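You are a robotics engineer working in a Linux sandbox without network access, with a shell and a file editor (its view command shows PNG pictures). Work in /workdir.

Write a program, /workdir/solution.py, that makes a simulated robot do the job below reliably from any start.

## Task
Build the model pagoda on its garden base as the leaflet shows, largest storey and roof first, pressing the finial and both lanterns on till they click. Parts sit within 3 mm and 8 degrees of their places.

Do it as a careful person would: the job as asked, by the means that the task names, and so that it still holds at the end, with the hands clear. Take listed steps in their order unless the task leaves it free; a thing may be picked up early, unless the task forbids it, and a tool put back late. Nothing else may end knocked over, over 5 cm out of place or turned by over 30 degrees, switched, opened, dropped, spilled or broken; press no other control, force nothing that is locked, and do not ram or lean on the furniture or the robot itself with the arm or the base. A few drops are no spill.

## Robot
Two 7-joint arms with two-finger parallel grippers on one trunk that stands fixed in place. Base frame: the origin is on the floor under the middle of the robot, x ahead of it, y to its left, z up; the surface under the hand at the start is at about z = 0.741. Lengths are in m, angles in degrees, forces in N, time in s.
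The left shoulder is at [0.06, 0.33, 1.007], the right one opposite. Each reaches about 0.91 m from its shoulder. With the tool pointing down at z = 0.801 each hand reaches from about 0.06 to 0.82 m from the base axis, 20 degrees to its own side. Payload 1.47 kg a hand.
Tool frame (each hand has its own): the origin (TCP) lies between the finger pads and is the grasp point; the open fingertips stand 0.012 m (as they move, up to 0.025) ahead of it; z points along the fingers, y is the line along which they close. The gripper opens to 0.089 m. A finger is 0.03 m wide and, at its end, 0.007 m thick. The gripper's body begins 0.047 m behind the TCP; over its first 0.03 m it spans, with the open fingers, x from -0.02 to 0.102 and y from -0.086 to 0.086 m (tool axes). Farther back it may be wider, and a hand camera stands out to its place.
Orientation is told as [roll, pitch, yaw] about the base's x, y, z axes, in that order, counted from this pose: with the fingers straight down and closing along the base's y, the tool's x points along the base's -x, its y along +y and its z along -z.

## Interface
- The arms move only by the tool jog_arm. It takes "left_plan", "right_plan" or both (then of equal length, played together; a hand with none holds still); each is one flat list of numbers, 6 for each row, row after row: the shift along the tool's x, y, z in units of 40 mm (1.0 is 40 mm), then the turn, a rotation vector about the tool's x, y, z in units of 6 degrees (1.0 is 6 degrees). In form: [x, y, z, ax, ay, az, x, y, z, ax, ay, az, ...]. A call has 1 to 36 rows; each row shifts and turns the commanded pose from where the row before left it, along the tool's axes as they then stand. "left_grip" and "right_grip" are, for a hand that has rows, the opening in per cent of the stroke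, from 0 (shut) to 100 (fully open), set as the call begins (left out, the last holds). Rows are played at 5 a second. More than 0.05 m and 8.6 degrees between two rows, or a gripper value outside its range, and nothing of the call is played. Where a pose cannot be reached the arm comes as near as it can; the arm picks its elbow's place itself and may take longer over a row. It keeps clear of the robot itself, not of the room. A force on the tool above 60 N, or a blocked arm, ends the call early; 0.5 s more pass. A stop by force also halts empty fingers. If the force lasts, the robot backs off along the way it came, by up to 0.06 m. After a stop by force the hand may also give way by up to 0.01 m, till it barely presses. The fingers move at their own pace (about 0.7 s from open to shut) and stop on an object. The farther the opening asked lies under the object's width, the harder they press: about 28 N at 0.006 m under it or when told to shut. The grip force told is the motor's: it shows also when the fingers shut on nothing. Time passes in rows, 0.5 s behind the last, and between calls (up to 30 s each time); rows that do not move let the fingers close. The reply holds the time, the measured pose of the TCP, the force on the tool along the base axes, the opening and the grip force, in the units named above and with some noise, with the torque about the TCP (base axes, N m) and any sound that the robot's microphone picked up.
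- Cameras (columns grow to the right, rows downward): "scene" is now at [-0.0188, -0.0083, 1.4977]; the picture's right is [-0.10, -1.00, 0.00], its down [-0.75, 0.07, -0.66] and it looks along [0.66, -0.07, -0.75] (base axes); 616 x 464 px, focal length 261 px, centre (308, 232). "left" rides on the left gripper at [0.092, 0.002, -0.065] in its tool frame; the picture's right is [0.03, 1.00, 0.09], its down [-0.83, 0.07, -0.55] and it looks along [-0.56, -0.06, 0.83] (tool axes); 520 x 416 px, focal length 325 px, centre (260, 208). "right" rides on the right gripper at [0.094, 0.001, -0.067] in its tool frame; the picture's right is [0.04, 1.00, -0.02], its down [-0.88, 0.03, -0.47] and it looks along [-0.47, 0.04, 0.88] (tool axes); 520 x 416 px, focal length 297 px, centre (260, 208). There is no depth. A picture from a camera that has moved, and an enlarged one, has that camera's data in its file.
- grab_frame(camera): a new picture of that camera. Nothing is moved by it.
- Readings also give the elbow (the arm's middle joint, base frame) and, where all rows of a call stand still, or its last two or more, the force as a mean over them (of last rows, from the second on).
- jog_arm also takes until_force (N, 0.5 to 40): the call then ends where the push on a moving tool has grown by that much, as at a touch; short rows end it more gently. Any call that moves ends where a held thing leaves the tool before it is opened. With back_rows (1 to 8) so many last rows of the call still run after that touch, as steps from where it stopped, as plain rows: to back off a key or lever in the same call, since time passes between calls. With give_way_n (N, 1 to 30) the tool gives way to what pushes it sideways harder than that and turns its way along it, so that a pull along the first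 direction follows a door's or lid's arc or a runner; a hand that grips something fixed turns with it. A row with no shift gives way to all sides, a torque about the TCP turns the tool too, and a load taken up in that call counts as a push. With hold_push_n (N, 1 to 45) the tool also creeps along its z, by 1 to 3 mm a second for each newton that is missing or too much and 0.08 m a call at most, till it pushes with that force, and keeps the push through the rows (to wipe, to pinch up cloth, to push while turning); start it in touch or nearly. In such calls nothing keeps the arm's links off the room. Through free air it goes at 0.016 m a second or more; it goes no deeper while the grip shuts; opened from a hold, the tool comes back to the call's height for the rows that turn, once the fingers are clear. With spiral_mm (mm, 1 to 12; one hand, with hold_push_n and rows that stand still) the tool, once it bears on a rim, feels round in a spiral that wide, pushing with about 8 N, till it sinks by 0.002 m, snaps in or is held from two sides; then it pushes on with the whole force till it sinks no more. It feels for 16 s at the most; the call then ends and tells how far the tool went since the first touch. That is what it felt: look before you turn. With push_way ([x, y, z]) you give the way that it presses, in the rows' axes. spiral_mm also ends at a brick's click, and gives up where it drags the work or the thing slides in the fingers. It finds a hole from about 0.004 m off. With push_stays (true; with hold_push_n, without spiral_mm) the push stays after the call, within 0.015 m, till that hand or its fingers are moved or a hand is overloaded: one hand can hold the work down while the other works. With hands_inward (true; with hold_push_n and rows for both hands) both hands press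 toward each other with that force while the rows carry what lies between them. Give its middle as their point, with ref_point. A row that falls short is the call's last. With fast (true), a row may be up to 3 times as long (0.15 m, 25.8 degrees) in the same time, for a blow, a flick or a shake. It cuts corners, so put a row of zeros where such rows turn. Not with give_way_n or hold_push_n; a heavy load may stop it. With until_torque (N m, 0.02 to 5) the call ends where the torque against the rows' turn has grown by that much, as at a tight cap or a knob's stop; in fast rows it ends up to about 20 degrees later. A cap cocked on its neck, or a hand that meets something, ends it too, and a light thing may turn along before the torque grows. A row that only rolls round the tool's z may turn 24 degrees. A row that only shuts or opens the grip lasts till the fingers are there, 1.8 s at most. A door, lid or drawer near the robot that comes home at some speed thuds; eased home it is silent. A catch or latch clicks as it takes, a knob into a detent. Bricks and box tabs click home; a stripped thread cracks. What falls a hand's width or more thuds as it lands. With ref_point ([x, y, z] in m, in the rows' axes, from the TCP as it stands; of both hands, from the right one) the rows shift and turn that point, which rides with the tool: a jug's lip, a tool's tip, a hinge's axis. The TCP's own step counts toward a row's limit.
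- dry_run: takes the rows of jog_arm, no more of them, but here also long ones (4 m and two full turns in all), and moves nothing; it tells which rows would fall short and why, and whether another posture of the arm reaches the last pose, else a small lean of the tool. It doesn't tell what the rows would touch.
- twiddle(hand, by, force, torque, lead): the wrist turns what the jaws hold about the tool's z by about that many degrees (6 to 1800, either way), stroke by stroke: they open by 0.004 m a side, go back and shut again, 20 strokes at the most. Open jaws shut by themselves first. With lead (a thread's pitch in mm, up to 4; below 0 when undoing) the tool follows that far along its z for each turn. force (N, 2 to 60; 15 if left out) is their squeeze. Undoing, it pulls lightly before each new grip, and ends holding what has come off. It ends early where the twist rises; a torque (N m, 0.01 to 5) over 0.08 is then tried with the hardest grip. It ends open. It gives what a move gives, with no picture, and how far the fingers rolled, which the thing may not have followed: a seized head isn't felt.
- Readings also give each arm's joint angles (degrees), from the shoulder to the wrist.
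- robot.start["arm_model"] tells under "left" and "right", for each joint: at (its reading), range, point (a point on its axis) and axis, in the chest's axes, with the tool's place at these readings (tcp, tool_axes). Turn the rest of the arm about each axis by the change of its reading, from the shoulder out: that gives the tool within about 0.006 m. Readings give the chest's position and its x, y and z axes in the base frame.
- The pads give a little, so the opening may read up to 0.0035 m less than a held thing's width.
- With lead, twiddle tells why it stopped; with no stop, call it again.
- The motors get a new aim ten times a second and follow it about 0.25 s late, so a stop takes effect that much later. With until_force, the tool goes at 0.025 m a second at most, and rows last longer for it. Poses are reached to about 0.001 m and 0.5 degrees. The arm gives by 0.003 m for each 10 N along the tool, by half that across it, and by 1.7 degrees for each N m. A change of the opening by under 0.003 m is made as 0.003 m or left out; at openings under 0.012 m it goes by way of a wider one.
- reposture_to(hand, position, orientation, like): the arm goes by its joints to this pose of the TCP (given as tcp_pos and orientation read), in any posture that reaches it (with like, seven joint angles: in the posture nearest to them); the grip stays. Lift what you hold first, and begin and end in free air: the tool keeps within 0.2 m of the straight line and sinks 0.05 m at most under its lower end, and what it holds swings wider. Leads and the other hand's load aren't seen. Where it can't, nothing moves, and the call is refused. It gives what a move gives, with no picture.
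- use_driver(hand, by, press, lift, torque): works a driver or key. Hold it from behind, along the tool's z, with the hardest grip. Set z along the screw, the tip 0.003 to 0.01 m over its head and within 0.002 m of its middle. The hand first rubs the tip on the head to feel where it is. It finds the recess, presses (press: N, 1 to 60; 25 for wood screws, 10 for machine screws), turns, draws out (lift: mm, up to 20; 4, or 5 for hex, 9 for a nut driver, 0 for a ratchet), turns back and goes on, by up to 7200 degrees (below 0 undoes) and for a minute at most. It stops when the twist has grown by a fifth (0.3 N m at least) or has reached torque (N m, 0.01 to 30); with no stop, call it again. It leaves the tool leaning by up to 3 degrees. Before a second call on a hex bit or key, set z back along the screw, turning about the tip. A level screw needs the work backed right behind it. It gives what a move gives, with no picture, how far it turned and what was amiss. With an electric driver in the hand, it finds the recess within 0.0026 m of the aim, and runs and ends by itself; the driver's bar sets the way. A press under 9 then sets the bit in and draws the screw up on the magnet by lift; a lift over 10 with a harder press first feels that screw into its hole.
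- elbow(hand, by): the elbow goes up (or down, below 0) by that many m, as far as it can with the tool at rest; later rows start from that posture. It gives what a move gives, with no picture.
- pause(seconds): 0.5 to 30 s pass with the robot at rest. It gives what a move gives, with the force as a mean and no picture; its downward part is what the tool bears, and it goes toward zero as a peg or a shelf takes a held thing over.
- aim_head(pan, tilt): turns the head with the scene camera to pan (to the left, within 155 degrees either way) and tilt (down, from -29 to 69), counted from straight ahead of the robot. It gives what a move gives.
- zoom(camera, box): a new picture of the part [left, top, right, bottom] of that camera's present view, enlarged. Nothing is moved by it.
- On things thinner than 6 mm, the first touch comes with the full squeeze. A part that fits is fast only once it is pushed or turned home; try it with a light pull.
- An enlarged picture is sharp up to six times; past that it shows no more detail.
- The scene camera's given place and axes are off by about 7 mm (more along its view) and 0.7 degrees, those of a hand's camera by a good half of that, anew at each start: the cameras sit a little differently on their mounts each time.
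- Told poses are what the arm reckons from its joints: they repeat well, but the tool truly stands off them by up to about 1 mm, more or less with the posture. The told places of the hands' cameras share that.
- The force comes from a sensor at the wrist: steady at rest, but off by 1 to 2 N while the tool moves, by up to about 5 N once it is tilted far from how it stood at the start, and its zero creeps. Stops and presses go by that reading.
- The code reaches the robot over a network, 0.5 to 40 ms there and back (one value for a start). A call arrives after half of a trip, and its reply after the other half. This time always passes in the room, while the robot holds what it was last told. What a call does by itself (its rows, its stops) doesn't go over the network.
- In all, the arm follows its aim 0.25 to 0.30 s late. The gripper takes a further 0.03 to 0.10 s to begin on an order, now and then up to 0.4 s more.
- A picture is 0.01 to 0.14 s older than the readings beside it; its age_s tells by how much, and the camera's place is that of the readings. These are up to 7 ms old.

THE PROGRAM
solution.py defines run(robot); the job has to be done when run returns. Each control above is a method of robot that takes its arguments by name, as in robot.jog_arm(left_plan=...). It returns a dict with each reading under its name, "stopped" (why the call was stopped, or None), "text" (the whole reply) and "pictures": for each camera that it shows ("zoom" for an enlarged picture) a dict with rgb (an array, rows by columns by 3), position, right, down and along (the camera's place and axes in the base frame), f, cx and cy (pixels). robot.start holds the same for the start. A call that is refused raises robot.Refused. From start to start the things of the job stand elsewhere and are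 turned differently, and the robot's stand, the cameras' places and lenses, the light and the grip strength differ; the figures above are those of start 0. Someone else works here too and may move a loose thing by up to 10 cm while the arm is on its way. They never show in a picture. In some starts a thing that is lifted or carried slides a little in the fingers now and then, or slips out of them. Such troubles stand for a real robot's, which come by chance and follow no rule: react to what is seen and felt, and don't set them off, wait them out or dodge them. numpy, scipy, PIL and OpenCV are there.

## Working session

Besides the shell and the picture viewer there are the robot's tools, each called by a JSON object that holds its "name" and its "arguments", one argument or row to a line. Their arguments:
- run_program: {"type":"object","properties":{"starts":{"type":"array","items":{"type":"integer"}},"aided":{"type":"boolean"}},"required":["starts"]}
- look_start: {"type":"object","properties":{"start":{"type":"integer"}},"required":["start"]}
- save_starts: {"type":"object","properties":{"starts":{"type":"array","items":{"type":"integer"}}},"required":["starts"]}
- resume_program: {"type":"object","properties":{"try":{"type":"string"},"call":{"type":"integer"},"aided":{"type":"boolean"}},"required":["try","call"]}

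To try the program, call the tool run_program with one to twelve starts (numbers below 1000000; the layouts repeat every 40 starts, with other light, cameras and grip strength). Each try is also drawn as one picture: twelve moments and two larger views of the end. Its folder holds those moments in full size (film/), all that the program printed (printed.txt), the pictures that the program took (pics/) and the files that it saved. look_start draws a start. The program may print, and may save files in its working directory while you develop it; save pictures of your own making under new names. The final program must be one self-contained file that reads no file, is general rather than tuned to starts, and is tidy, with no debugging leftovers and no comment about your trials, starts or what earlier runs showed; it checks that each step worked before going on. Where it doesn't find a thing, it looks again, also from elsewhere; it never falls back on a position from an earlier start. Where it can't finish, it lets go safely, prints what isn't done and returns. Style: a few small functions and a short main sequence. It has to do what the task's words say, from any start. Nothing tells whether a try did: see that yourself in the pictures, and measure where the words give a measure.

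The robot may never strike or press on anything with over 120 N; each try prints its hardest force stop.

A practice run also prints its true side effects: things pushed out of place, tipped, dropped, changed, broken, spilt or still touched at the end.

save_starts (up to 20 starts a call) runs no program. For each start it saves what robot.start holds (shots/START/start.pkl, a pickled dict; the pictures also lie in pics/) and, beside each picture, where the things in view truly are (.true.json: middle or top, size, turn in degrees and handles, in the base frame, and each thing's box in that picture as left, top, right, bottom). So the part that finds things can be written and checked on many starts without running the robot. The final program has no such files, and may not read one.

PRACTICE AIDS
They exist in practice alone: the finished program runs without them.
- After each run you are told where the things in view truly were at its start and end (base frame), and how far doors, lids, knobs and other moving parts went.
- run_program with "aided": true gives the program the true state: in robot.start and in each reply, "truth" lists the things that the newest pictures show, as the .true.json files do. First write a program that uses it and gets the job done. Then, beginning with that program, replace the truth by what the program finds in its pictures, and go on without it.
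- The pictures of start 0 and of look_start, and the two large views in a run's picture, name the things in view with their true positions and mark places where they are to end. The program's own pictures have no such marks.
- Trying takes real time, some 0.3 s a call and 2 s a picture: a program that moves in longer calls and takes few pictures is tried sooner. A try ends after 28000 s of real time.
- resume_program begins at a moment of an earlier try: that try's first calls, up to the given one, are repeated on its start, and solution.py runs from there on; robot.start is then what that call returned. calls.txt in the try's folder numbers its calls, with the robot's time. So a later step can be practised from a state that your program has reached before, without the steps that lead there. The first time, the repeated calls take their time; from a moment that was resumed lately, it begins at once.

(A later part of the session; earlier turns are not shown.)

```bash
cd /workdir && cat src/j_act.py src/k_main.py
```

```text
# ---------------------------------------------------------------- taking, fitting and letting go

TOUCH, FIRM = 3, 46       # N


def opening(rig, part, tool, width):
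    """How wide the fingers have room to open round a part."""
    gaps = np.array([2, 2.5, 3.5, 5, 7]) * MM
    costs = crowding(np.array([tool] * len(gaps)), width, gaps, rig.obstacles([part])) + MM / gaps
    return width + 2 * gaps[costs.argmin()]


def empty(move):
    return move.arm.width < max(move.width - 5.5 * MM, 1.5 * MM)


def holds(move):
    return -3.5 * MM < move.arm.width - move.width < 1.5 * MM


def check_grip(move):
    if not holds(move):
        raise Trouble(f"the fingers do not hold the {move.part.name} as they should")


def approach(rig, move, width):
    """Brings the opened fingers down round the part, after a last look with the hand's own camera."""
    arm, part = move.arm, move.part
    arm.other.retire()
    arm.grip(width)
    rise = part.points()[:, 2].max() - (part.pose @ move.tool)[2, 3] + 2 * HOVER
    arm.travel(backed_off(part.pose @ move.tool, rise))
    whole, (focus, radius) = arm.camera.whole(), part.handle()
    views = [arm.camera.close_up(whole, focus, radius + 8 * MM)]
    score = settle(rig, part, views, (1.5, 1.5, 1, 0.1, 0.1, 0.3))
    DBG('  hover', score, part.pose, arm.pose)
    SNAP('hover', views, [part], rig)
    if score < ABSENT and share_in_view(rig, part, whole) > 0.6:
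        raise Trouble(f"the {part.name} is no longer where it was")
    tool = part.pose @ move.tool
    arm.follow([backed_off(tool, height) for height in np.r_[rise - 5 * MM:0:-2.5 * MM, 0]], until_force=TOUCH)
    DBG('  down', untwist(inverse(tool) @ arm.pose) * 1000)
    if apart(arm.pose, tool)[0] > 1.8 * MM:
        arm.slide(backed_off(arm.pose, rise), 5 * MM)
        raise Trouble(f"the fingers met something on their way to the {part.name}")


def sidestep(rig, arm):
    """The least level shift that gets a part just gripped out from under whatever overhangs it."""
    fixed, lift = rig.obstacles([arm.load]), np.linspace(0, 2 * HOVER, 8)[:, None] * UP

    def squeeze(aside, boxes):
        path = np.array([frame(spot) for spot in np.r_[np.linspace(0 * aside, aside, 5), aside + lift]])
        gaps = clearances(path[:, None] @ arm.pose @ boxes, fixed)
        return max(0, (np.minimum(gaps[0], 5 * MM) - gaps).max())

    if squeeze(np.zeros(3), arm.hold @ arm.load.boxes) < 4 * MM:
        return np.zeros(3)
    shifts = [turn("z", degrees)[:3, 0] * k * 8 * MM for k in range(7) for degrees in range(0, 360, 20)]
    return min(shifts, key=lambda aside: squeeze(aside, arm.carried_boxes()) + 0.02 * np.linalg.norm(aside))


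def take(rig, move):
    """Grips the part and lifts it."""
    arm, part = move.arm, move.part
    approach(rig, move, opening(rig, part, part.pose @ move.tool, move.width))
    arm.grip(max(0, move.width - 7 * MM))
    arm.load, arm.hold = part, inverse(arm.pose) @ part.pose
    if move.place.support is rig.mat and 2 * MM < move.width - arm.width < 6 * MM:
        move.width = arm.width
        arm.grip(move.width - 7 * MM)
    DBG('  gripped', move.width * 1000, arm.width * 1000, arm.reading("grasp_force"), arm.reading("contact_force"))
    check_grip(move)
    if not depth_in_place(rig, move) and (aside := sidestep(rig, arm)).any():
        DBG('  sidestep', aside * 1000)
        arm.slide(frame(aside + UP * 2 * MM) @ arm.pose, 2.5 * MM, until_force=TOUCH)
    arm.slide(shift(z=max(2 * HOVER, depth_in_place(rig, move))) @ arm.pose, 5 * MM, until_force=4 * TOUCH)
    check_grip(move)


def hand_over(move):
    """Holds the part out to the other hand, and lets go if that gets hold of it."""
    part, onward = move.part, move.onward
    move.arm.travel(tool_at(move, 0))
    check_grip(move)
    tool, away = part.pose @ onward.tool, part.pose[:3, 2] * PARTING
    onward.arm.grip(onward.width + 14 * MM)
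    onward.arm.travel(frame(away) @ tool)
    onward.arm.slide(tool, 3 * MM, until_force=TOUCH)
    onward.arm.grip(onward.width - 7 * MM)
    DBG('  taken over', untwist(inverse(tool) @ onward.arm.pose) * 1000, onward.width * 1000, onward.arm.width * 1000, onward.arm.reading("contact_force"), move.arm.width * 1000)
    if holds(onward):
        onward.arm.load, onward.arm.hold, move.arm.load = part, inverse(onward.arm.pose) @ part.pose, None
    spare, away = (move, -away) if onward.arm.load else (onward, away)
    spare.arm.grip(spare.width + 10 * MM)
    spare.arm.slide(frame(away) @ spare.arm.pose, 5 * MM)
    with contextlib.suppress(Trouble):
        spare.arm.retire()
    if spare is onward:
        raise Trouble(f"the {spare.arm.hand} hand did not get hold of the {part.name}")


def tool_at(move, height):
    """The tool's pose with the held part so far above its place."""
    return move.place.pose(height) @ inverse(move.arm.hold)


def height_of(move):
    return move.part.pose[2, 3] - move.place.pose()[2, 3]


def above_place(move):
    return np.linalg.norm((move.part.pose - move.place.pose())[:2, 3]) < HOVER


def clear_height(rig, place):
    """How far above a place its part is well clear of it, and of the pillar if that runs through it."""
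    pins = [thing.top()[2] - place.pose()[2, 3] for thing in rig.built if thing.long and place.support in rig.built]
    return max([place.entry, *pins]) + HOVER


def depth_in_place(rig, move):
    """How far the part has to rise to be well clear of its place."""
    return above_place(move) * max(0, clear_height(rig, move.place) - height_of(move))


def meeting(move):
    """Points round the mouth of a place and on the end of the part that goes to it."""
    part, mouth = move.part, move.place.pose(move.place.entry)
    end = part.mesh.points[part.mesh.points[:, 2] < 45 * MM]
    return np.r_[apply(shift(z=-8 * MM) @ mouth, end), apply(shift(z=max(0, height_of(move) - move.place.entry)) @ mouth, end)]


def look_on(move, points, eyes):
    """Takes the free hand to where its camera sees the points across these eyes' lines of sight, if it can."""
    arm, place = move.arm, move.place
    sweep = np.concatenate([shift(z=rise) @ arm.boxes() for rise in np.linspace(-height_of(move), HOVER, 4)])
    with contextlib.suppress(Trouble):
        vantage(arm.other, points, [move.part, place.support, place.guide], points.mean(0) - eyes, sweep)


def glance(arms, focus, radius):
    """A close-up and a whole view from each of these hands' cameras."""
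    wholes = [arm.camera.whole() for arm in arms]
    return [(arm.camera.close_up(whole, focus, radius), whole) for arm, whole in zip(arms, wholes)]


def watch(rig, move, points):
    """Looks at the part with the hands' cameras, and trues its pose against what it is to sit on."""
    arm, part, place = move.arm, move.part, move.place
    focus, radius = (points.min(0) + points.max(0)) / 2, np.ptp(points, axis=0).max() / 2 + 15 * MM
    pairs = glance([arm.other] * arm.other.faces(focus), focus, radius)
    if part.long and arm.load:
        look_on(move, points, [arm.eye, arm.other.eye])
        pairs += glance([arm.other], focus, radius)
    else:
        pairs += glance([arm], focus, radius)
    views = [view for pair in pairs for view in pair[:1 + part.long]]
    pivot, spreads = (arm.pose, (2, 0.5, 2, 1.5, 4, 1.5)) if arm.load else (frame(part.centre()), (1.5, 1.5, 2, 3, 3, 3))
    before = part.pose
    score = track(rig, part, views, pivot, spreads)
    near = [thing for thing in (rig.base, *rig.built) if np.linalg.norm(thing.centre() - focus) < radius + thing.radius]
    pin_in_sight = arm.load and height_of(move) > place.entry + 15 * MM
    freedoms = [(thing, thing.pose, (0.1, 0.1, 0.3, 0.1, 0.1, 0.1) if thing.long and pin_in_sight else (0.001,) * 6)
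                for thing in near] + [(part, pivot, spreads)]
    views = fit(freedoms, views, rig.things)
    if part.shape.period == ROUND:
        part.pose = part.pose @ turn("z", -bearing((inverse(before) @ part.pose)[:3, 0]))
    if arm.load:
        arm.hold = inverse(arm.pose) @ part.pose
    DBG('  watch', score, 'off', untwist(inverse(place.pose(place.entry if arm.load else 0)) @ part.pose) * np.repeat([1000, 57.3], 3), 'moved', untwist(inverse(pivot) @ part.pose @ inverse(before) @ pivot) * np.repeat([1000, 57.3], 3), 'support', [certainty(thing, views, rig.things) for thing in near], 'tip' if place.guide else '', place.guide.top() * 1000 if place.guide else '')
    SNAP('watch', views, [f[0] for f in freedoms], rig)
    if arm.load and part.shape.seat and all(certainty(thing, views, rig.things) < 0.8 * ABSENT for thing in near):
        raise Trouble(f"the {place.support.name} is not to be seen under the {part.name}")
    return score


def line_up(rig, move):
    """Brings the held part just over the mouth of its place, by sight."""
    arm, place = move.arm, move.place
    for _ in range(4):
        check_grip(move)
        if watch(rig, move, meeting(move)) < ABSENT:
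            raise Trouble(f"the {move.part.name} is not to be seen between the fingers")
        if np.all(np.less(apart(arm.aim @ arm.hold, place.pose(place.entry + place.gap)), (1.5 * MM, 1.5))):
            return
        if place.gap < HOVER:
            arm.slide(tool_at(move, place.entry + 17 * MM), 5 * MM, until_force=TOUCH)
        arm.slide(tool_at(move, place.entry + place.gap), 3 * MM, until_force=TOUCH)


def lower(move, ring):
    """Lowers the held part into its place, slowly at the mouth and at the end; where it catches, tries a hair aside,
    at spots round the first, second or third ring."""
    arm, place = move.arm, move.place
    hair = (0.5 * ring + 0.7 * move.part.long) * MM
    for aside in [shift()] + [frame(turn("z", degrees)[:3, 0] * hair) for degrees in range(0, 360, 120 // ring)]:
        heights = [height_of(move)]
        while heights[-1] > place.drop:
            midway = place.drop + 6 * MM < heights[-1] < place.entry - 12 * MM
            heights.append(max(place.drop, heights[-1] - (3 if midway else 1) * MM))
        arm.follow([aside @ tool_at(move, height) for height in heights], until_force=1.3 * TOUCH)
        DBG('  lower', untwist(inverse(place.pose(height_of(move))) @ move.part.pose)[:2] * 1000, height_of(move) * 1000, arm.reading("contact_force"))
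        check_grip(move)
        if height_of(move) < place.drop + 1.3 * MM:
            return True
        arm.slide(shift(z=3 * MM) @ arm.pose)
    return False


def put(rig, move):
    """Carries the held part to its place and sets it in."""
    arm, part, place = move.arm, move.part, move.place
    arm.travel(tool_at(move, clear_height(rig, place)))
    check_grip(move)
    if place.support is rig.mat:
        return arm.slide(tool_at(move, place.drop), 2 * MM, until_force=TOUCH)
    look_on(move, meeting(move), [arm.eye])
    for ring in (1, 2, 3):
        line_up(rig, move)
        if lower(move, ring):
            return
        arm.slide(shift(z=place.entry + place.gap + 3 * MM - height_of(move)) @ arm.pose, 5 * MM)
    raise Trouble(f"the {part.name} does not go in")


def let_go(rig, move):
    """Opens the fingers and draws them up and away."""
    arm, part = move.arm, move.part
    arm.load = None
    arm.grip(opening(rig, part, arm.pose, max(move.width, arm.width)))
    arm.slide(backed_off(arm.pose, part.points()[:, 2].max() - arm.pose[2, 3] + 1.5 * HOVER), 6 * MM)


def bear_down(rig, arm):
    """Pushes straight down, harder and harder, till there is a click or the push is firm; then eases off.
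    The arm is springy: it is steered back as it drifts aside, and the last part of a firm push comes in one stroke,
    since the robot lets up soon after its tool lags far behind the aim."""
    straight, rest, pushed, stopped = arm.pose[:3, 3], arm.reading("contact_force"), np.zeros(3), None
    while not (rig.clicked or stopped):
        drift, force = straight - arm.pose[:3, 3], arm.reading("contact_force") - rest
        DBG('  press', drift * 1000, force)
        if drift[2] > 10 * MM or force[2] > FIRM - 2 or pushed[2] < -45 * MM:
            break
        step = np.r_[0.8 * (drift + 0.25 * MM * force)[:2], -2 * MM]
        if pushed[2] < -35 * MM:
            step = pushed * (FIRM / max(force[2], 25) - 1)
        stopped = arm.slide(frame(step) @ arm.aim, 40 * MM)
        pushed += step
    if not stopped:
        arm.slide(frame(arm.pose[:3, 3] - straight - pushed + UP * 2 * MM) @ arm.aim, 4 * MM)


def press(rig, part):
    """Presses on a part's point till it clicks. Fingers that have shut over the point stay shut, so as not to drag it."""
    move, seen = plan_press(rig, part), part.pose
    approach(rig, move, move.width)
    arm, part.pose = move.arm, seen
    bear_down(rig, arm)
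    DBG('  eased', arm.reading("contact_force"), arm.width * 1000)
    if arm.width > 3 * MM:
        arm.grip(move.width + 8 * MM)
    arm.slide(shift(z=1.3 * HOVER) @ arm.pose, 4 * MM)
    if not rig.clicked:
        raise Trouble(f"the {part.name} does not click")


def nudge(rig, move):
    """Shoves a part gently with the shut fingers."""
    arm, part = move.arm, move.part
    DBG('nudge', part.name, move.cost, part.pose @ move.tool, move.push * 1000)
    approach(rig, move, 0)
    start = arm.pose[:3, 3]
    arm.slide(frame(move.push) @ arm.aim, 2.5 * MM, until_force=2.5 * TOUCH)
    DBG('  nudged', (arm.pose[:3, 3] - start) * 1000, arm.reading("contact_force"))
    part.pose = frame(arm.pose[:3, 3] - start - unit(move.push) * 3 * MM) @ part.pose
    arm.slide(frame(-unit(move.push) * 2 * MM) @ arm.pose)
    arm.slide(shift(z=2.5 * HOVER) @ arm.pose, 4 * MM)


def seated(part, place):
    """Whether the part sits in its place; one with a guide would be far off if it had missed its hole or pin."""
    off = inverse(place.pose()) @ part.pose
    turned = part.shape.period != ROUND and abs(wrap(bearing(off[:3, 0]), part.shape.period)) > 5
    miss = apply(off, part.middle) - part.middle
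    miss[2] -= np.clip(miss[2], 0, place.drop * place.clicks)
    leeway = (5, 5, 5 if part.long else 2.2) if place.guide else 2.2
    return np.linalg.norm(miss / leeway) < MM and angle(off[:3, 2], UP) < 3 and not turned


def put_back(rig, move, origin):
    """Sets what the fingers still hold down where it came from; a part that has left them has to be found anew."""
    arm, part, tool = move.arm, move.part, origin @ move.tool
    if not empty(move) and apart(arm.pose, tool)[0] > 2 * HOVER:
        arm.slide(shift(z=depth_in_place(rig, move)) @ arm.pose, 5 * MM)
        with contextlib.suppress(Trouble):
            arm.travel(shift(z=2 * HOVER) @ tool)
            if part.long:
                lower(replace(move, place=Place(rig.holder, inverse(rig.holder.pose) @ origin, HOVER, drop=HOVER / 2)), 3)
    if not empty(move):
        arm.slide(shift(z=tool[2, 3] - arm.pose[2, 3]) @ arm.pose, 2 * MM, until_force=TOUCH)
    fallen = empty(move)
    let_go(rig, move)
    if fallen and above_place(move):
        part.pose = move.place.pose()
    elif fallen:
        part.pose = shift(z=rig.mat.pose[2, 3] - part.points()[:, 2].min()) @ part.pose
        rig.forget(part)


def straighten_tower(rig):
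    """Notes that the pillar has drawn the storeys and roofs into line over the plinth."""
    for part in rig.built:
        if part.shape.seat:
            part.pose = frame((rig.base.pose - part.pose)[:3, 3] * (1, 1, 0)) @ part.pose


def carry_out(rig, move):
    """Makes a move, and looks how the part then lies."""
    DBG('move', move.part.name, move.arm.hand, move.cost, 'tool', move.tool, 'to', move.place.pose())
    origin = move.part.pose
    try:
        take(rig, move)
        if move.onward:
            hand_over(move)
            move, origin = move.onward, move.onward.place.pose()
        put(rig, move)
    except Trouble:
        DBG('mishap', __import__('sys').exc_info()[1], move.arm.width * 1000, move.part.pose)
        if move.arm.load:
            put_back(rig, move, origin)
        raise
    let_go(rig, move)
    move.part.pose = shift(z=-height_of(move)) @ move.part.pose
    if move.part.long and move.place.guide:
        move.part.pose = move.place.pose()
        straighten_tower(rig)
    focus, radius = move.part.handle()
    if move.place.support is not rig.mat and watch(rig, move, focus + np.array([[-0.8], [0.8]]) * radius) < ABSENT:
        raise Trouble(f"the {move.part.name} did not stay where it was put")
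    if (pin := move.place.guide) and pin.long and seated(move.part, move.place):
        pin.pose = frame((move.part.top() - pin.top()) * (1, 1, 0)) @ pin.pose
# ---------------------------------------------------------------- the job

def follow_base(rig, whole):
    """Notes any shift of the garden base, and with it of all that is built on it."""
    view, base = rig.head.close_up(whole, rig.base.centre(), 0.15), rig.base
    poses = [about(base, turn("z", yaw)) for yaw in sorted(range(-30, 31, 2), key=abs)]
    found = base.at(match(base, [view], poses, ball(0.11, 1.5 * MM), 1.5 * MM, rig.things)[1])
    score = settle(rig, found, [view], (3, 3, 0.01, 0.01, 0.01, 2))
    DBG('  base', score, untwist(inverse(base.pose) @ found.pose) * np.repeat([1000, 57.3], 3))
    SNAP('base', [view], [found], rig)
    if score > FAINT and np.any(np.greater(apart(base.pose, found.pose), (1.2 * MM, 1))):
        motion = found.pose @ inverse(base.pose)
        for thing in (base, *rig.built):
            thing.pose = motion @ thing.pose


def check_model(rig):
    """Looks the model over with the head camera; an uppermost part that is not in its place no longer counts as built."""
    for arm in rig.arms:
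        arm.retire()
    whole, seats = rig.head.whole(), places(rig)
    follow_base(rig, whole)
    buried = [thing for part in rig.built for thing in (seats[part].support, seats[part].guide)]
    for part in [part for part in rig.built if part not in buried and presence(rig, part, rig.head, whole) < ABSENT]:
        if all(np.linalg.norm(other.centre() - part.centre()) > other.radius for other in rig.loose()):
            inspect(rig, part)
            if part.pose is None or not seated(part, seats[part]):
                rig.built.remove(part)
                raise Trouble(f"the {part.name} is no longer in its place")


def locate(rig, part):
    """Finds just how a part lies, and where its neighbours are."""
    for _ in range(4):
        survey(rig, part)
        inspect(rig, part)
        if all(other.pose is not None or other in rig.unfound for other in rig.parts):
            return
    survey(rig, part)


def perform(rig, part, move):
    if np.isinf(move.cost):
        raise Trouble(f"there is no room to grip the {part.name}")
    (carry_out if move.place else nudge)(rig, move)


def will_be_boxed_in(rig, part):
    """Whether a loose part will be hard to take once the parts before it are in their places."""
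    if part.pose is None or np.linalg.norm(under(rig, part) - rig.base.pose[:3, 3]) > 0.18:
        return False
    seats, poses = places(rig), {other: other.pose for other in rig.parts[:rig.parts.index(part)]}
    for other in poses:
        other.pose = seats[other].pose()
    cost = plan(rig, part, seats[part]).cost
    for other, pose in poses.items():
        other.pose = pose
    return cost > HARD


def clear_site(rig):
    """Moves those parts away that the model would box in."""
    for part in rig.loose():
        for attempt in range(4):
            if not will_be_boxed_in(rig, part):
                break
            DBG('boxed in', part.name, part.pose)
            with contextlib.suppress(Trouble):
                locate(rig, part)
                perform(rig, part, plan_rescue(rig, part, attempt / 2))


def mount(rig, part, mishaps):
    """Gets a part to its place, by as many moves as that takes, and presses it home if it is to click."""
    place = places(rig)[part]
    for _ in range(16):
        locate(rig, part)
        if mishaps:
            check_model(rig)
        if not seated(part, place):
            move = plan(rig, part, place)
            if move.cost + 2 * max(0, mishaps - 1) > HARD and not (part.long and upright(part)):
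                rescue = plan_rescue(rig, part, mishaps)
                move = rescue if rescue.cost + 5 < move.cost + 2 * mishaps else move
            perform(rig, part, move)
            mishaps = 0
        if seated(part, place):
            if place.clicks and not rig.clicked:
                press(rig, part)
                part.pose = place.pose()
            rig.built, rig.clicked = [*rig.built, part], False
            return
    raise Trouble(f"the {part.name} could not be brought to its place")


def build(rig):
    """Mounts the parts in the leaflet's order and checks the model; a part that gives trouble is tried again."""
    mishaps = dict.fromkeys(rig.parts, 0)
    while True:
        try:
            for part in rig.parts:
                if part not in rig.built:
                    mount(rig, part, mishaps[part])
                    mishaps[part] += 1      # if it has to be mounted again, it has come off
            return check_model(rig)
        except Trouble:
            DBG('TROUBLE', __import__('sys').exc_info()[1])
            mishaps[part] += 1
            if mishaps[part] > 6:
                raise


def twice_if_needed(step, *arguments):
    try:
        step(*arguments)
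    except Trouble:
        DBG('TROUBLE', __import__('sys').exc_info()[1])
        step(*arguments)


def run(robot):
    rig = Rig(robot)
    try:
        twice_if_needed(get_ready, rig)
        twice_if_needed(survey, rig, rig.parts[0])
        clear_site(rig)
        build(rig)
    except Trouble as trouble:
        left = [name for name in kit() if name not in [part.name for part in rig.built]]
        print(f"Stopped, because {trouble}. Not done: {', '.join(left) or 'the last check'}.")
    for arm in rig.arms:
        with contextlib.suppress(Trouble):
            arm.retire()
```

```bash
cd /workdir && cat src/g_survey.py src/h_look.py
```

```text
# ---------------------------------------------------------------- finding the parts

ABSENT, FAINT, SURE = 0.2, 0.26, 0.42      # scores of a match


def on_mat(mat, points, margin=5 * MM):
    return (np.abs(apply(inverse(mat.pose), points))[..., :2] < mat.mesh.high[:2] - margin).all(-1)


def step_under(base, points):
    """How high the garden base's ground or plinth stands under each point."""
    within = [(np.abs(apply(np.linalg.inv(base.pose @ step), points))[:, :2] < 1).all(1) for step in base.boxes[:2]]
    return (np.transpose(within) * 2 * base.boxes[:2, 2, 3]).max(1, keepdims=True)


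def under(rig, thing):
    return np.r_[thing.centre()[:2], rig.mat.pose[2, 3]]


def upright(thing):
    return angle(thing.pose[:3, 2], UP) < 8


def hint(rig, part, views, tried):
    """The spot over which the part's colour stands out most, leaving out what is known or was tried."""
    total, seen, step = 0, 0, 2 * MM
    for view in map(copy.copy, views):
        view.rgb = view.rgb.copy()
        for thing in rig.standing():
            cv2.fillConvexPoly(view.rgb, cv2.convexHull(np.int32(view.project(thing.points()).clip(-9999, 9999))), 0)
        rgb, points = plan_view(view, rig.base.pose @ shift(z=4 * MM), (-0.205, 0.1), (-0.64, 0.64), step)
        shown, tints = rgb.any(2), hues(view, rgb)[..., :2]
        desk = np.median(np.r_[tints[5:22][shown[5:22]], [(0.25, -0.27)]], 0)
        unlike_desk = 1 - np.exp(-((tints - desk) ** 2).sum(2) / 0.2 ** 2)
        total, seen = total + likeness(view, rgb, [part.shape.colour])[..., 0] * unlike_desk * shown, seen + shown
    spread = 0.3 * min(part.radius, 0.05) / step
    near, along = (cv2.GaussianBlur(total / (seen + 0.5), (0, 0), k * spread, sigmaY=spread) for k in (1, 5))
    contrast = (near - 0.9 * along) * (1.2 + on_mat(rig.mat, points, -5 * MM))
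    for spot in tried:
        contrast[np.linalg.norm((points - spot)[..., :2], axis=2) < 0.8 * part.radius] = 0
    return points.reshape(-1, 3)[contrast.argmax()] - UP * 4 * MM


def resting(part, spot, yaw, rest):
    """The pose of a part that rests with its centre over a spot."""
    pose = turn("z", yaw) @ rest @ frame(-part.middle)
    return frame(spot - UP * apply(pose, part.mesh.points)[:, 2].min()) @ pose


def unlike_yaws(part, rest, step):
    """Turns about the vertical, in such steps, at each of which a resting part looks different."""
    return np.arange(0, 360 if rest[2, 2] < 1 else 1 if part.shape.period == ROUND else part.shape.period, step)


def settle(rig, part, views, spreads=(3, 3, 3, 6, 6, 6), without=(), pivot=None):
    """Fits a part to the views and tells how well they bear it out."""
    others = [thing for thing in rig.things if thing not in without]
    pivot = frame(part.centre()) if pivot is None else pivot
    return certainty(part, fit([(part, pivot, spreads)], views, others), others)


def guess(rig, part, views, spot, without=()):
    """The score and the pose at which the views best show a part resting near a spot."""
    size = min(part.radius / 22, 3 * MM)
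    others, flat = [thing for thing in rig.things if thing not in without], ball(0.85 * part.radius, size)
    offsets = np.concatenate([flat + UP * step_under(rig.base, spot + flat)]
                             + [flat[~on_mat(rig.mat, spot + flat)] - UP * drop * MM for drop in (3.5, 7)])
    rough, fine = [], []
    for rest in part.shape.rests:
        for _, yaws in itertools.groupby(unlike_yaws(part, rest, 200 * size / part.radius), lambda yaw: yaw // 90):
            rough.append(match(part, views, [resting(part, spot, yaw, rest) for yaw in yaws], offsets, size, others))
    rivals = [part.at(pose) for score, pose in rough if score > 0.8 * max(rough, key=first)[0]]
    rivals += [part.at(rival.pose @ shift(z=SHAFT * part.mm) @ turn("x", 180))
               for rival in rivals if part.long and rival.pose[2, 2] < 0.5]
    for rival in rivals:
        spreads = (3, 3, 0.5, 0.2, 0.2, 6) if on_mat(rig.mat, rival.centre()) else (3, 3, 2, 5, 5, 6)
        fine.append((settle(rig, rival, views, spreads, without), rival.pose))
    return max(fine, key=first)


def guess_askew(rig, part, views, pose, without=()):
    """The score and the pose at which the views best show a part lying at any slant and height near a pose."""
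    found, others = part.at(pose), [thing for thing in rig.things if thing not in without]
    for sway, size in ((15, part.radius / 16), (6, part.radius / 30)):
        poses = [about(found, twist(np.radians([0, 0, 0, *turns]))) for turns in ball(2.3 * sway, sway, 2 * sway)]
        offsets = ball(0.6 * sway * size, size, 0.6 * sway * size)
        found.pose = match(found, views, poses, offsets, min(size, 4 * MM), others)[1]
    return 0.9 * settle(rig, found, views, without=without), found.pose


def guess_tumbled(rig, part, views, pose, without=()):
    """The score and the pose at which the views best show a part lying in any attitude near a pose."""
    size, others, rough = part.radius / 14, [thing for thing in rig.things if thing not in without], []
    centre = apply(pose, part.middle) + 2 * size * UP
    for tilt in range(10, 180, 20):
        headings = np.linspace(0, 360, int(18 * np.sin(np.radians(tilt))) + 1, endpoint=False)
        poses = [frame(centre) @ turn("z", heading) @ turn("y", tilt) @ turn("z", spin) @ frame(-part.middle)
                 for heading in headings for spin in unlike_yaws(part, np.eye(4), 18)]
        rough.append(match(part, views, poses, ball(8.5 * size, size, 5.5 * size), min(size, 4 * MM), others))
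    seeds = [pose] + [seed for _, seed in sorted(rough, key=first)[-2:]]
    return max((guess_askew(rig, part, views, seed, without) for seed in seeds), key=first)


def shaft_gauge(part, views):
    """A function that tells, for pairs of ends, how clearly the views show both edges of the pillar between them."""
    tables = [np.float16(cv2.dilate(edge_strengths(view.tones), np.ones((3, 3)))) for view in views]

    def clarity(ends):
        points, axes, total, count = np.linspace(ends[:, 0], ends[:, 1], 10, axis=1), unit(np.diff(ends, axis=1)), 0.0, 4
        for view, table in zip(views, tables):
            run = view.project(points + axes * MM) - view.project(points)
            way = np.round(np.arctan2(run[..., 0], -run[..., 1]) / np.pi * WAYS).astype(int) % WAYS
            aside = unit(np.cross(axes, points - view.pose[:3, 3])) * part.mesh.high[0]
            pixels = np.round(view.project([points + aside, points - aside])).astype(int)
            inside, (u, v) = view.inside(pixels).all(0), np.moveaxis(pixels.clip(0, view.size - 1), -1, 0)
            total, count = total + (np.sqrt(table[v, u, way].prod(0, float)) * inside).sum(1), count + inside.sum(1)
        return total / count

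    return clarity


def guess_upright_pillar(rig, part, views):
    """The score and the pose at which the views best show the pillar standing up."""
    feet = rig.holder.pose[:3, 3] + ball(0.14, 1.5 * MM)
    foot = feet[shaft_gauge(part, views)(feet[:, None] + np.outer((40, 190), UP) * part.mm).argmax()]
    found = part.at(frame(foot - UP * 7 * MM * (not on_mat(rig.mat, foot, 0))))
    return settle(rig, found, views, (2, 2, 1, 0.5, 0.5, 1)), found.pose


def wooden_bars(view):
    """Rays through both ends of the longest narrow, wood-coloured bars in a view."""
    warmth = cv2.morphologyEx(cv2.blur(view.tones[..., 0] - view.tones[..., 2], (3, 3)), cv2.MORPH_TOPHAT, np.ones((21, 21)))
    marks = np.uint8((warmth > 14) & (likeness(view, cv2.blur(view.rgb, (3, 3)), ["wood"])[..., 0] > 0.3))
    lines = cv2.HoughLinesP(cv2.erode(marks, np.ones((5, 5))), 1, 0.005, 40, minLineLength=60, maxLineGap=50)
    MARK(marks, lines)
    ends = np.reshape([] if lines is None else lines, (-1, 2, 2))
    return view.rays(ends[np.argsort(np.linalg.norm(ends[:, 0] - ends[:, 1], axis=1))[-12:]])


def rods(rig, views):
    """Pairs of ends over the desk: where the bars of two views meet, or where one would lie flat."""
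    bars = [(view.pose[:3, 3], rays) for view in views for rays in wooden_bars(view)]
    planes = [(rig.mat.pose[:3, 3] + UP * height * MM, UP) for height in (-2, 5, 18)]
    planes += [(eye, np.cross(*rays)) for eye, rays in bars]
    ends = np.reshape([eye + rays * ((spot - eye) @ normal / (rays @ normal + 1e-12))[:, None]
                       for eye, rays in bars for spot, normal in planes], (-1, 2, 3))
    near = (np.abs(ends[..., 2] - rig.mat.pose[2, 3] - 0.13) < 0.14) & on_mat(rig.mat, ends, -0.25)
    return ends[near.all(1) & (np.abs(np.linalg.norm(ends[:, 0] - ends[:, 1], axis=1) - 0.16) < 0.12)]


def guess_fallen_pillar(rig, part, views):
    """Scores and poses at which the views may show the pillar lying or leaning."""
    clarity, ends = shaft_gauge(part, views), rods(rig, views)
    worths = clarity(ends) * np.linalg.norm(ends[:, 0] - ends[:, 1], axis=1).clip(0, 0.2) ** 0.5
    for _ in range(3):
        if worths.max(initial=0) == 0:
            return
        middle, axis = ends[worths.argmax()].mean(0), unit(np.subtract(*ends[worths.argmax()]))
        worths[np.linalg.norm(np.cross(ends - middle, axis), axis=2).max(1) < 15 * MM] = 0
        good = middle + (np.linspace(-70, 70, 40)[:, None, None] + [[-90], [90]]) * MM * axis
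        for spread in (4, 3, 2, 1.5, 1, 0.5):
            tried = (good + RANDOM.normal(size=(100, *good.shape)) * spread * MM).reshape(-1, 2, 3)
            tried = tried.mean(1, keepdims=True) + unit(np.diff(tried, axis=1)) * [[-90], [90]] * MM
            good = tried[np.argsort(-clarity(tried))[:len(good)]]
        for a, b in (good[0], good[0][::-1]):
            poses = [frame((a + b) / 2) @ pointing(b - a) @ shift(z=-along * MM) for along in range(30, 200, 4)]
            found = part.at(match(part, views, poses, np.zeros((1, 3)), 1.2 * MM, rig.things)[1])
            yield settle(rig, found, views, (3, 3, 3, 2, 2, 2)), found.pose


def plausibility(rig, part, pose):
    """Less than 1 if a part at this pose would have its core within the desk, the leaflet or the model's lower parts,
    or if the pillar would not rest on anything."""
    nest, half = (part, places(rig)[part].support), 0.5 if part.long else 0.2 * part.radius / MM
    solid = [rig.desk, rig.mat, rig.leaflet, rig.holder, rig.base]
    solid += [thing for thing in rig.built if thing not in nest and not (thing.long or part.long)]
    core = frame(part.at(pose).handle()[0]) @ box(half, half, 0.5)
    gap = clearances(core[None, None], np.concatenate([thing.pose @ thing.boxes for thing in solid])).min()
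    if part.long:
        gap = min(gap + 3 * MM, 22 * MM - abs(part.at(pose).points()[:, 2].min() - rig.mat.pose[2, 3] - 11 * MM))
    return np.interp(gap / MM, (-5, 0), (0.5, 1))


def weighed(rig, part, score, pose):
    """A find; it counts less far from the mat, on the garden base, or where a close look has shown no such part."""
    centre = apply(pose, part.middle)
    doubted = any(old.shape.colour == part.shape.colour and old.radius == part.radius
                  and np.linalg.norm(old.centre() - centre) < 25 * MM for old in rig.doubted)
    likely = part.long or (on_mat(rig.mat, centre, -0.07) and not step_under(rig.base, [centre]).any())
    return score * plausibility(rig, part, pose) * (1 if likely else 0.8) * (0.75 if doubted else 1), pose, part


def allot(finds, known):
    """Gives each part its likeliest pose, without putting two things in one place; tells the scores."""
    scores = {}
    for score, pose, part in sorted(finds, key=first, reverse=True):
        if part not in scores:
            part.pose = None
            if score > FAINT and all(np.linalg.norm(apply(pose, part.middle) - other.centre())
                                     > 0.35 * (part.radius + other.radius) for other in (*scores, *known)):
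                part.pose, scores[part] = pose, score
    return scores


def faint_traces(part, finds):
    """The poses of a part's finds, the likeliest first: one for each spot, and none where another part surely is."""
    taken = [apply(pose, other.middle) for score, pose, other in finds if score > SURE]
    for _, pose, _ in sorted((find for find in finds if find[2] is part), key=first, reverse=True):
        if all(np.linalg.norm(apply(pose, part.middle) - centre) > 0.6 * part.radius for centre in taken):
            taken.append(apply(pose, part.middle))
            yield pose


def search(rig, wanted, views, thorough):
    """Looks for parts of one colour in the views: where they were last and where the colour shows;
    a thorough search also looks for parts that have tumbled, and for small ones all over the garden base."""
    known, finds, tried = [part for part in rig.parts if part.pose is not None], [], []

    def unsure():
        scores = allot(finds, known)
        return [part for part in wanted if scores.get(part, 0) <= SURE]

    def look_at(spot):
        tried.append(spot)
        finds.extend(weighed(rig, part, *guess(rig, part, views, spot, wanted)) for part in wanted)
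        DBG('  seek', spot * 1000, *[(f[2].name, f[1]) for f in [max(finds[-len(wanted):], key=first)]], [f[0] for f in finds[-len(wanted):]])

    for part in wanted:
        if part in rig.last_seen and unsure():
            look_at(under(rig, rig.last_seen[part]))
    for _ in range(len(wanted) + 6):
        if unsure():
            look_at(hint(rig, wanted[-1], views, tried))
    if thorough:
        for part in unsure():
            for pose in itertools.islice(faint_traces(part, finds), 3):
                if part in unsure():
                    finds.append(weighed(rig, part, *guess_tumbled(rig, part, views, pose, wanted)))
                    DBG('  tumbled', part.name, *finds[-1][:2])
        for x, y in itertools.product(range(-92, 60, 24), range(-60, 61, 24)):
            if any(part.radius < 0.045 for part in unsure()):
                look_at(apply(rig.base.pose, np.array([x, y, 0]) * MM))
    allot(finds, known)


def search_pillar(rig, part, views, thorough):
    """Looks for the pillar standing up; a thorough search also looks for it lying or leaning."""
    finds = [guess_upright_pillar(rig, part, views)]
    if thorough and finds[0][0] < SURE:
        finds += guess_fallen_pillar(rig, part, views)
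        spots = [under(rig, part.at(pose)) for _, pose in finds[1::2]]
        for _ in range(4):
            spots.append(hint(rig, part, views, spots))
        finds += [guess(rig, part, views, spot, [part]) for spot in spots]
    DBG('  pillar', [find[0] for find in finds], [weighed(rig, part, *find)[0] for find in finds])
    allot([weighed(rig, part, *find) for find in finds], [])


def overview(arm, spots):
    """Views from high above spots of this arm's half of the mat."""
    mat, views = arm.rig.mat, []
    arm.other.retire()
    for x, y in spots:
        spot = apply(mat.pose, (x, y * arm.side, 0))
        poses = [arm.looking_at(spot, attitude(bearing(mat.pose[:3, 0]), tilt), distance, -5)
                 for distance in (0.38, 0.42, 0.46, 0.5) for tilt in (40, 50)]
        for pose in arm.within_reach(poses)[:1]:
            arm.travel(pose)
            arm.grip(OPEN)
            views.append(arm.camera.doubled())
    return views


def survey(rig, needed):
    """Looks for the needed part and for newly missing ones, and again from elsewhere while any stays missing."""
    views = []
    for spots in (((0, 0.17), (0, 0.37)), ((-0.08, 0.07), (-0.07, 0.28)), ((0.04, 0.24), (0.02, 0.5))):
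        if missing := [part for part in rig.parts if part.pose is None and (part is needed or part not in rig.unfound)]:
            again = bool(views)
            views += [view for arm in rig.arms for view in overview(arm, spots)]
            for kind in (("slate", False), ("orange", False), ("stone", False), ("gold", True), ("gold", False)):
                wanted = [part for part in missing if (part.shape.colour, part.long) == kind]
                if wanted and wanted[0].long:
                    search_pillar(rig, wanted[0], views, again)
                elif wanted:
                    search(rig, wanted, views, again)
            SNAP('survey', views[-4:], rig.parts, rig)
            DBG('survey', [part.name for part in missing], 'missing', [part.name for part in missing if part.pose is None])
    rig.unfound = [part for part in rig.parts if part.pose is None]
    if needed.pose is None:
        raise Trouble(f"the {needed.name} is not to be found")
# ---------------------------------------------------------------- looking closely

def vantage(arm, points, subjects, across=(), keep_off=()):
    """Takes the hand to where its camera sees the points clearly: from above, or across other lines of sight."""
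    centre = (points.min(0) + points.max(0)) / 2
    poses = [arm.looking_at(centre, attitude(arm.outward(centre) + heading, tilt) @ turn("z", roll), distance, -8)
             for distance in (0.17, 0.23, 0.3, 0.4) for heading in range(-60, 61, 30) for tilt in range(0, 101, 20)
             for roll in (0, -60, 60)]
    screens = box_faces(np.concatenate([arm.other.boxes()] + [thing.pose @ thing.boxes for thing in arm.rig.standing()
                                                              if thing not in subjects]))

    def worth(pose):
        eye = pose @ arm.mount
        sight, seen = centre - eye[:3, 3], apply(inverse(eye), points[::1 + len(points) // 60])
        clear = first_hit(apply(inverse(eye), screens), seen / seen[:, 2:])[0] > seen[:, 2] - 8 * MM
        slant = min([min(np.sin(np.radians(angle(sight, line))), 0.94) for line in across] or [-unit(sight)[2] ** 3])
        return (clear.mean() + 0.02) * slant / (np.linalg.norm(sight) + 0.25 + 0.0006 * apart(pose, arm.pose)[1])

    best = sorted(((worth(pose), pose) for pose in arm.within_reach(poses, keep_off)), key=first)[-20:]
    for _, pose in sorted(best, key=lambda one: -one[0] * (0.15 + max(arm.headroom(one[1]), -10 * MM)))[:8]:
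        with contextlib.suppress(Trouble):
            return arm.travel(pose)
    raise Trouble(f"the {arm.hand} camera cannot get a view of the {subjects[0].name}")


def share_in_view(rig, thing, view):
    points = thing.points()
    return (view.inside(view.project(points)) & seen_from(view, points, covers_of(view, thing, rig.things), 5 * MM)).mean()


def presence(rig, part, camera, whole):
    """How well a camera's present view bears a part out at its place; in doubt, an enlarged one decides."""
    (focus, radius), spreads = part.handle(), (2, 2, 1, 1, 1, 4)
    score = settle(rig, part.at(part.pose), [whole], spreads) * (radius > 12 * whole.pixel_size(focus))
    if score < FAINT:
        view = camera.close_up(whole, focus, radius + 10 * MM)
        score = max(score, settle(rig, part.at(part.pose), [view], spreads))
        SNAP('presence', [view], [part], rig)
    DBG('  presence', camera.name, part.name, score) if score < FAINT or camera is rig.head else 0
    return score


def check_neighbours(rig, part, camera, whole):
    """Forgets the place of any loose part near this one that the view should show there but does not."""
    for other in rig.loose():
        near = other is not part and np.linalg.norm((other.centre() - part.centre())[:2]) < 0.17
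        if near and share_in_view(rig, other, whole) > 0.8 and presence(rig, other, camera, whole) < ABSENT:
            DBG('gone', other.name)
            rig.forget(other)


def track(rig, part, views, pivot, spreads):
    """Fits a part that may have slid or swung a little about a pivot's y; tells how well the views bear it out."""
    size, sway = min(part.radius / 25, 1.2 * MM), min(4, 0.25 / part.radius)
    poses = [pivot @ turn("y", k * sway) @ inverse(pivot) @ part.pose for k in sorted(range(-5, 6), key=abs)]
    offsets = ball(12 * size, size, spreads[1] * MM)[:, (0, 2, 1)] @ pivot[:3, :3].T
    rival = part.at(match(part, views, poses, offsets, size, rig.things)[1])
    scores = [settle(rig, thing, views, spreads, pivot=pivot) for thing in (part, rival)]
    if scores[1] > scores[0] + 0.04:
        DBG('  jumped', scores)
        part.pose = rival.pose
    return max(scores)


def nearer_arm(rig, part):
    return min(rig.arms, key=lambda arm: np.linalg.norm(arm.home[:3, 3] - part.centre()))


def likeliest(rig, part, views):
    """The score and the pose at which close views best show a part: resting, or else askew, or else tumbled."""
    def best():
        return max(((score * plausibility(rig, part, pose), pose) for score, pose in finds), key=first)

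    rivals = [part.at(part.pose), part.at(guess(rig, part, views, under(rig, part))[1])]
    finds = [(settle(rig, rival, views), rival.pose) for rival in rivals]
    if best()[0] < SURE:
        finds += [guess_askew(rig, part, views, pose) for _, pose in finds]
    if best()[0] < SURE:
        finds.append(guess_tumbled(rig, part, views, part.pose))
        DBG('  askew', finds)
    return best()


def likeliest_pillar(rig, part, views, wholes):
    """The score and the pose at which close and whole views best show the pillar."""
    finds = [(track(rig, part, views + wholes, frame(part.handle()[0]), (2, 2, 3, 1, 1, 1)), part.pose)]
    if not upright(part):
        rivals = [part.at(pose) for _, pose in guess_fallen_pillar(rig, part, wholes)]
        finds += [(settle(rig, rival, views + wholes, (3, 3, 3, 2, 2, 2)), rival.pose) for rival in rivals]
        DBG('  pillar', finds)
    return max(((score * plausibility(rig, part, pose), pose) for score, pose in finds), key=first)


def true_leaflet(rig, part):
    """Notes that the leaflet stands farther back than it was taken to, if a part would else reach through its sheet."""
    x, y, z = apply(inverse(rig.leaflet.pose @ LEAFLET_LEAN), part.points()).T
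    if x.min() < 0:
        depth = x[(np.abs(y) < rig.leaflet.mesh.high[1] - 10 * MM) & (z > 0)].max(initial=0)
        rig.leaflet.pose = rig.leaflet.pose @ shift(min(depth, 8 * MM))


def inspect(rig, part):
    """Finds just how a loose part lies, from two close views."""
    arm = nearer_arm(rig, part)
    arm.other.retire()
    supposed = part.at(part.pose)
    wholes, views, (focus, radius), across = [], [], part.handle(), [part.pose[:3, 2]] * int(part.long)
    for _ in range(2):
        vantage(arm, part.points()[np.linalg.norm(part.points() - focus, axis=1) < radius + MM], [part], across)
        wholes.append(arm.camera.whole())
        views.append(arm.camera.close_up(wholes[-1], focus, radius + 15 * MM))
        across.append(focus - views[-1].pose[:3, 3])
        if len(views) == 1:
            check_neighbours(rig, part, arm.camera, wholes[0])
    score, part.pose = likeliest_pillar(rig, part, views, wholes) if part.long else likeliest(rig, part, views)
    if part.shape.period == ROUND:
        part.pose = frame(part.pose[:3, 3]) @ pointing(part.pose[:3, 2])
    DBG('inspect', part.name, score, part.pose)
    SNAP('inspect', views, [part], rig)
    if score < ((FAINT + SURE) / 2 if part.long and not upright(part) else FAINT):
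        part.pose = supposed.pose
        rig.forget(part)
        rig.doubted.append(supposed)
    else:
        true_leaflet(rig, part)
```

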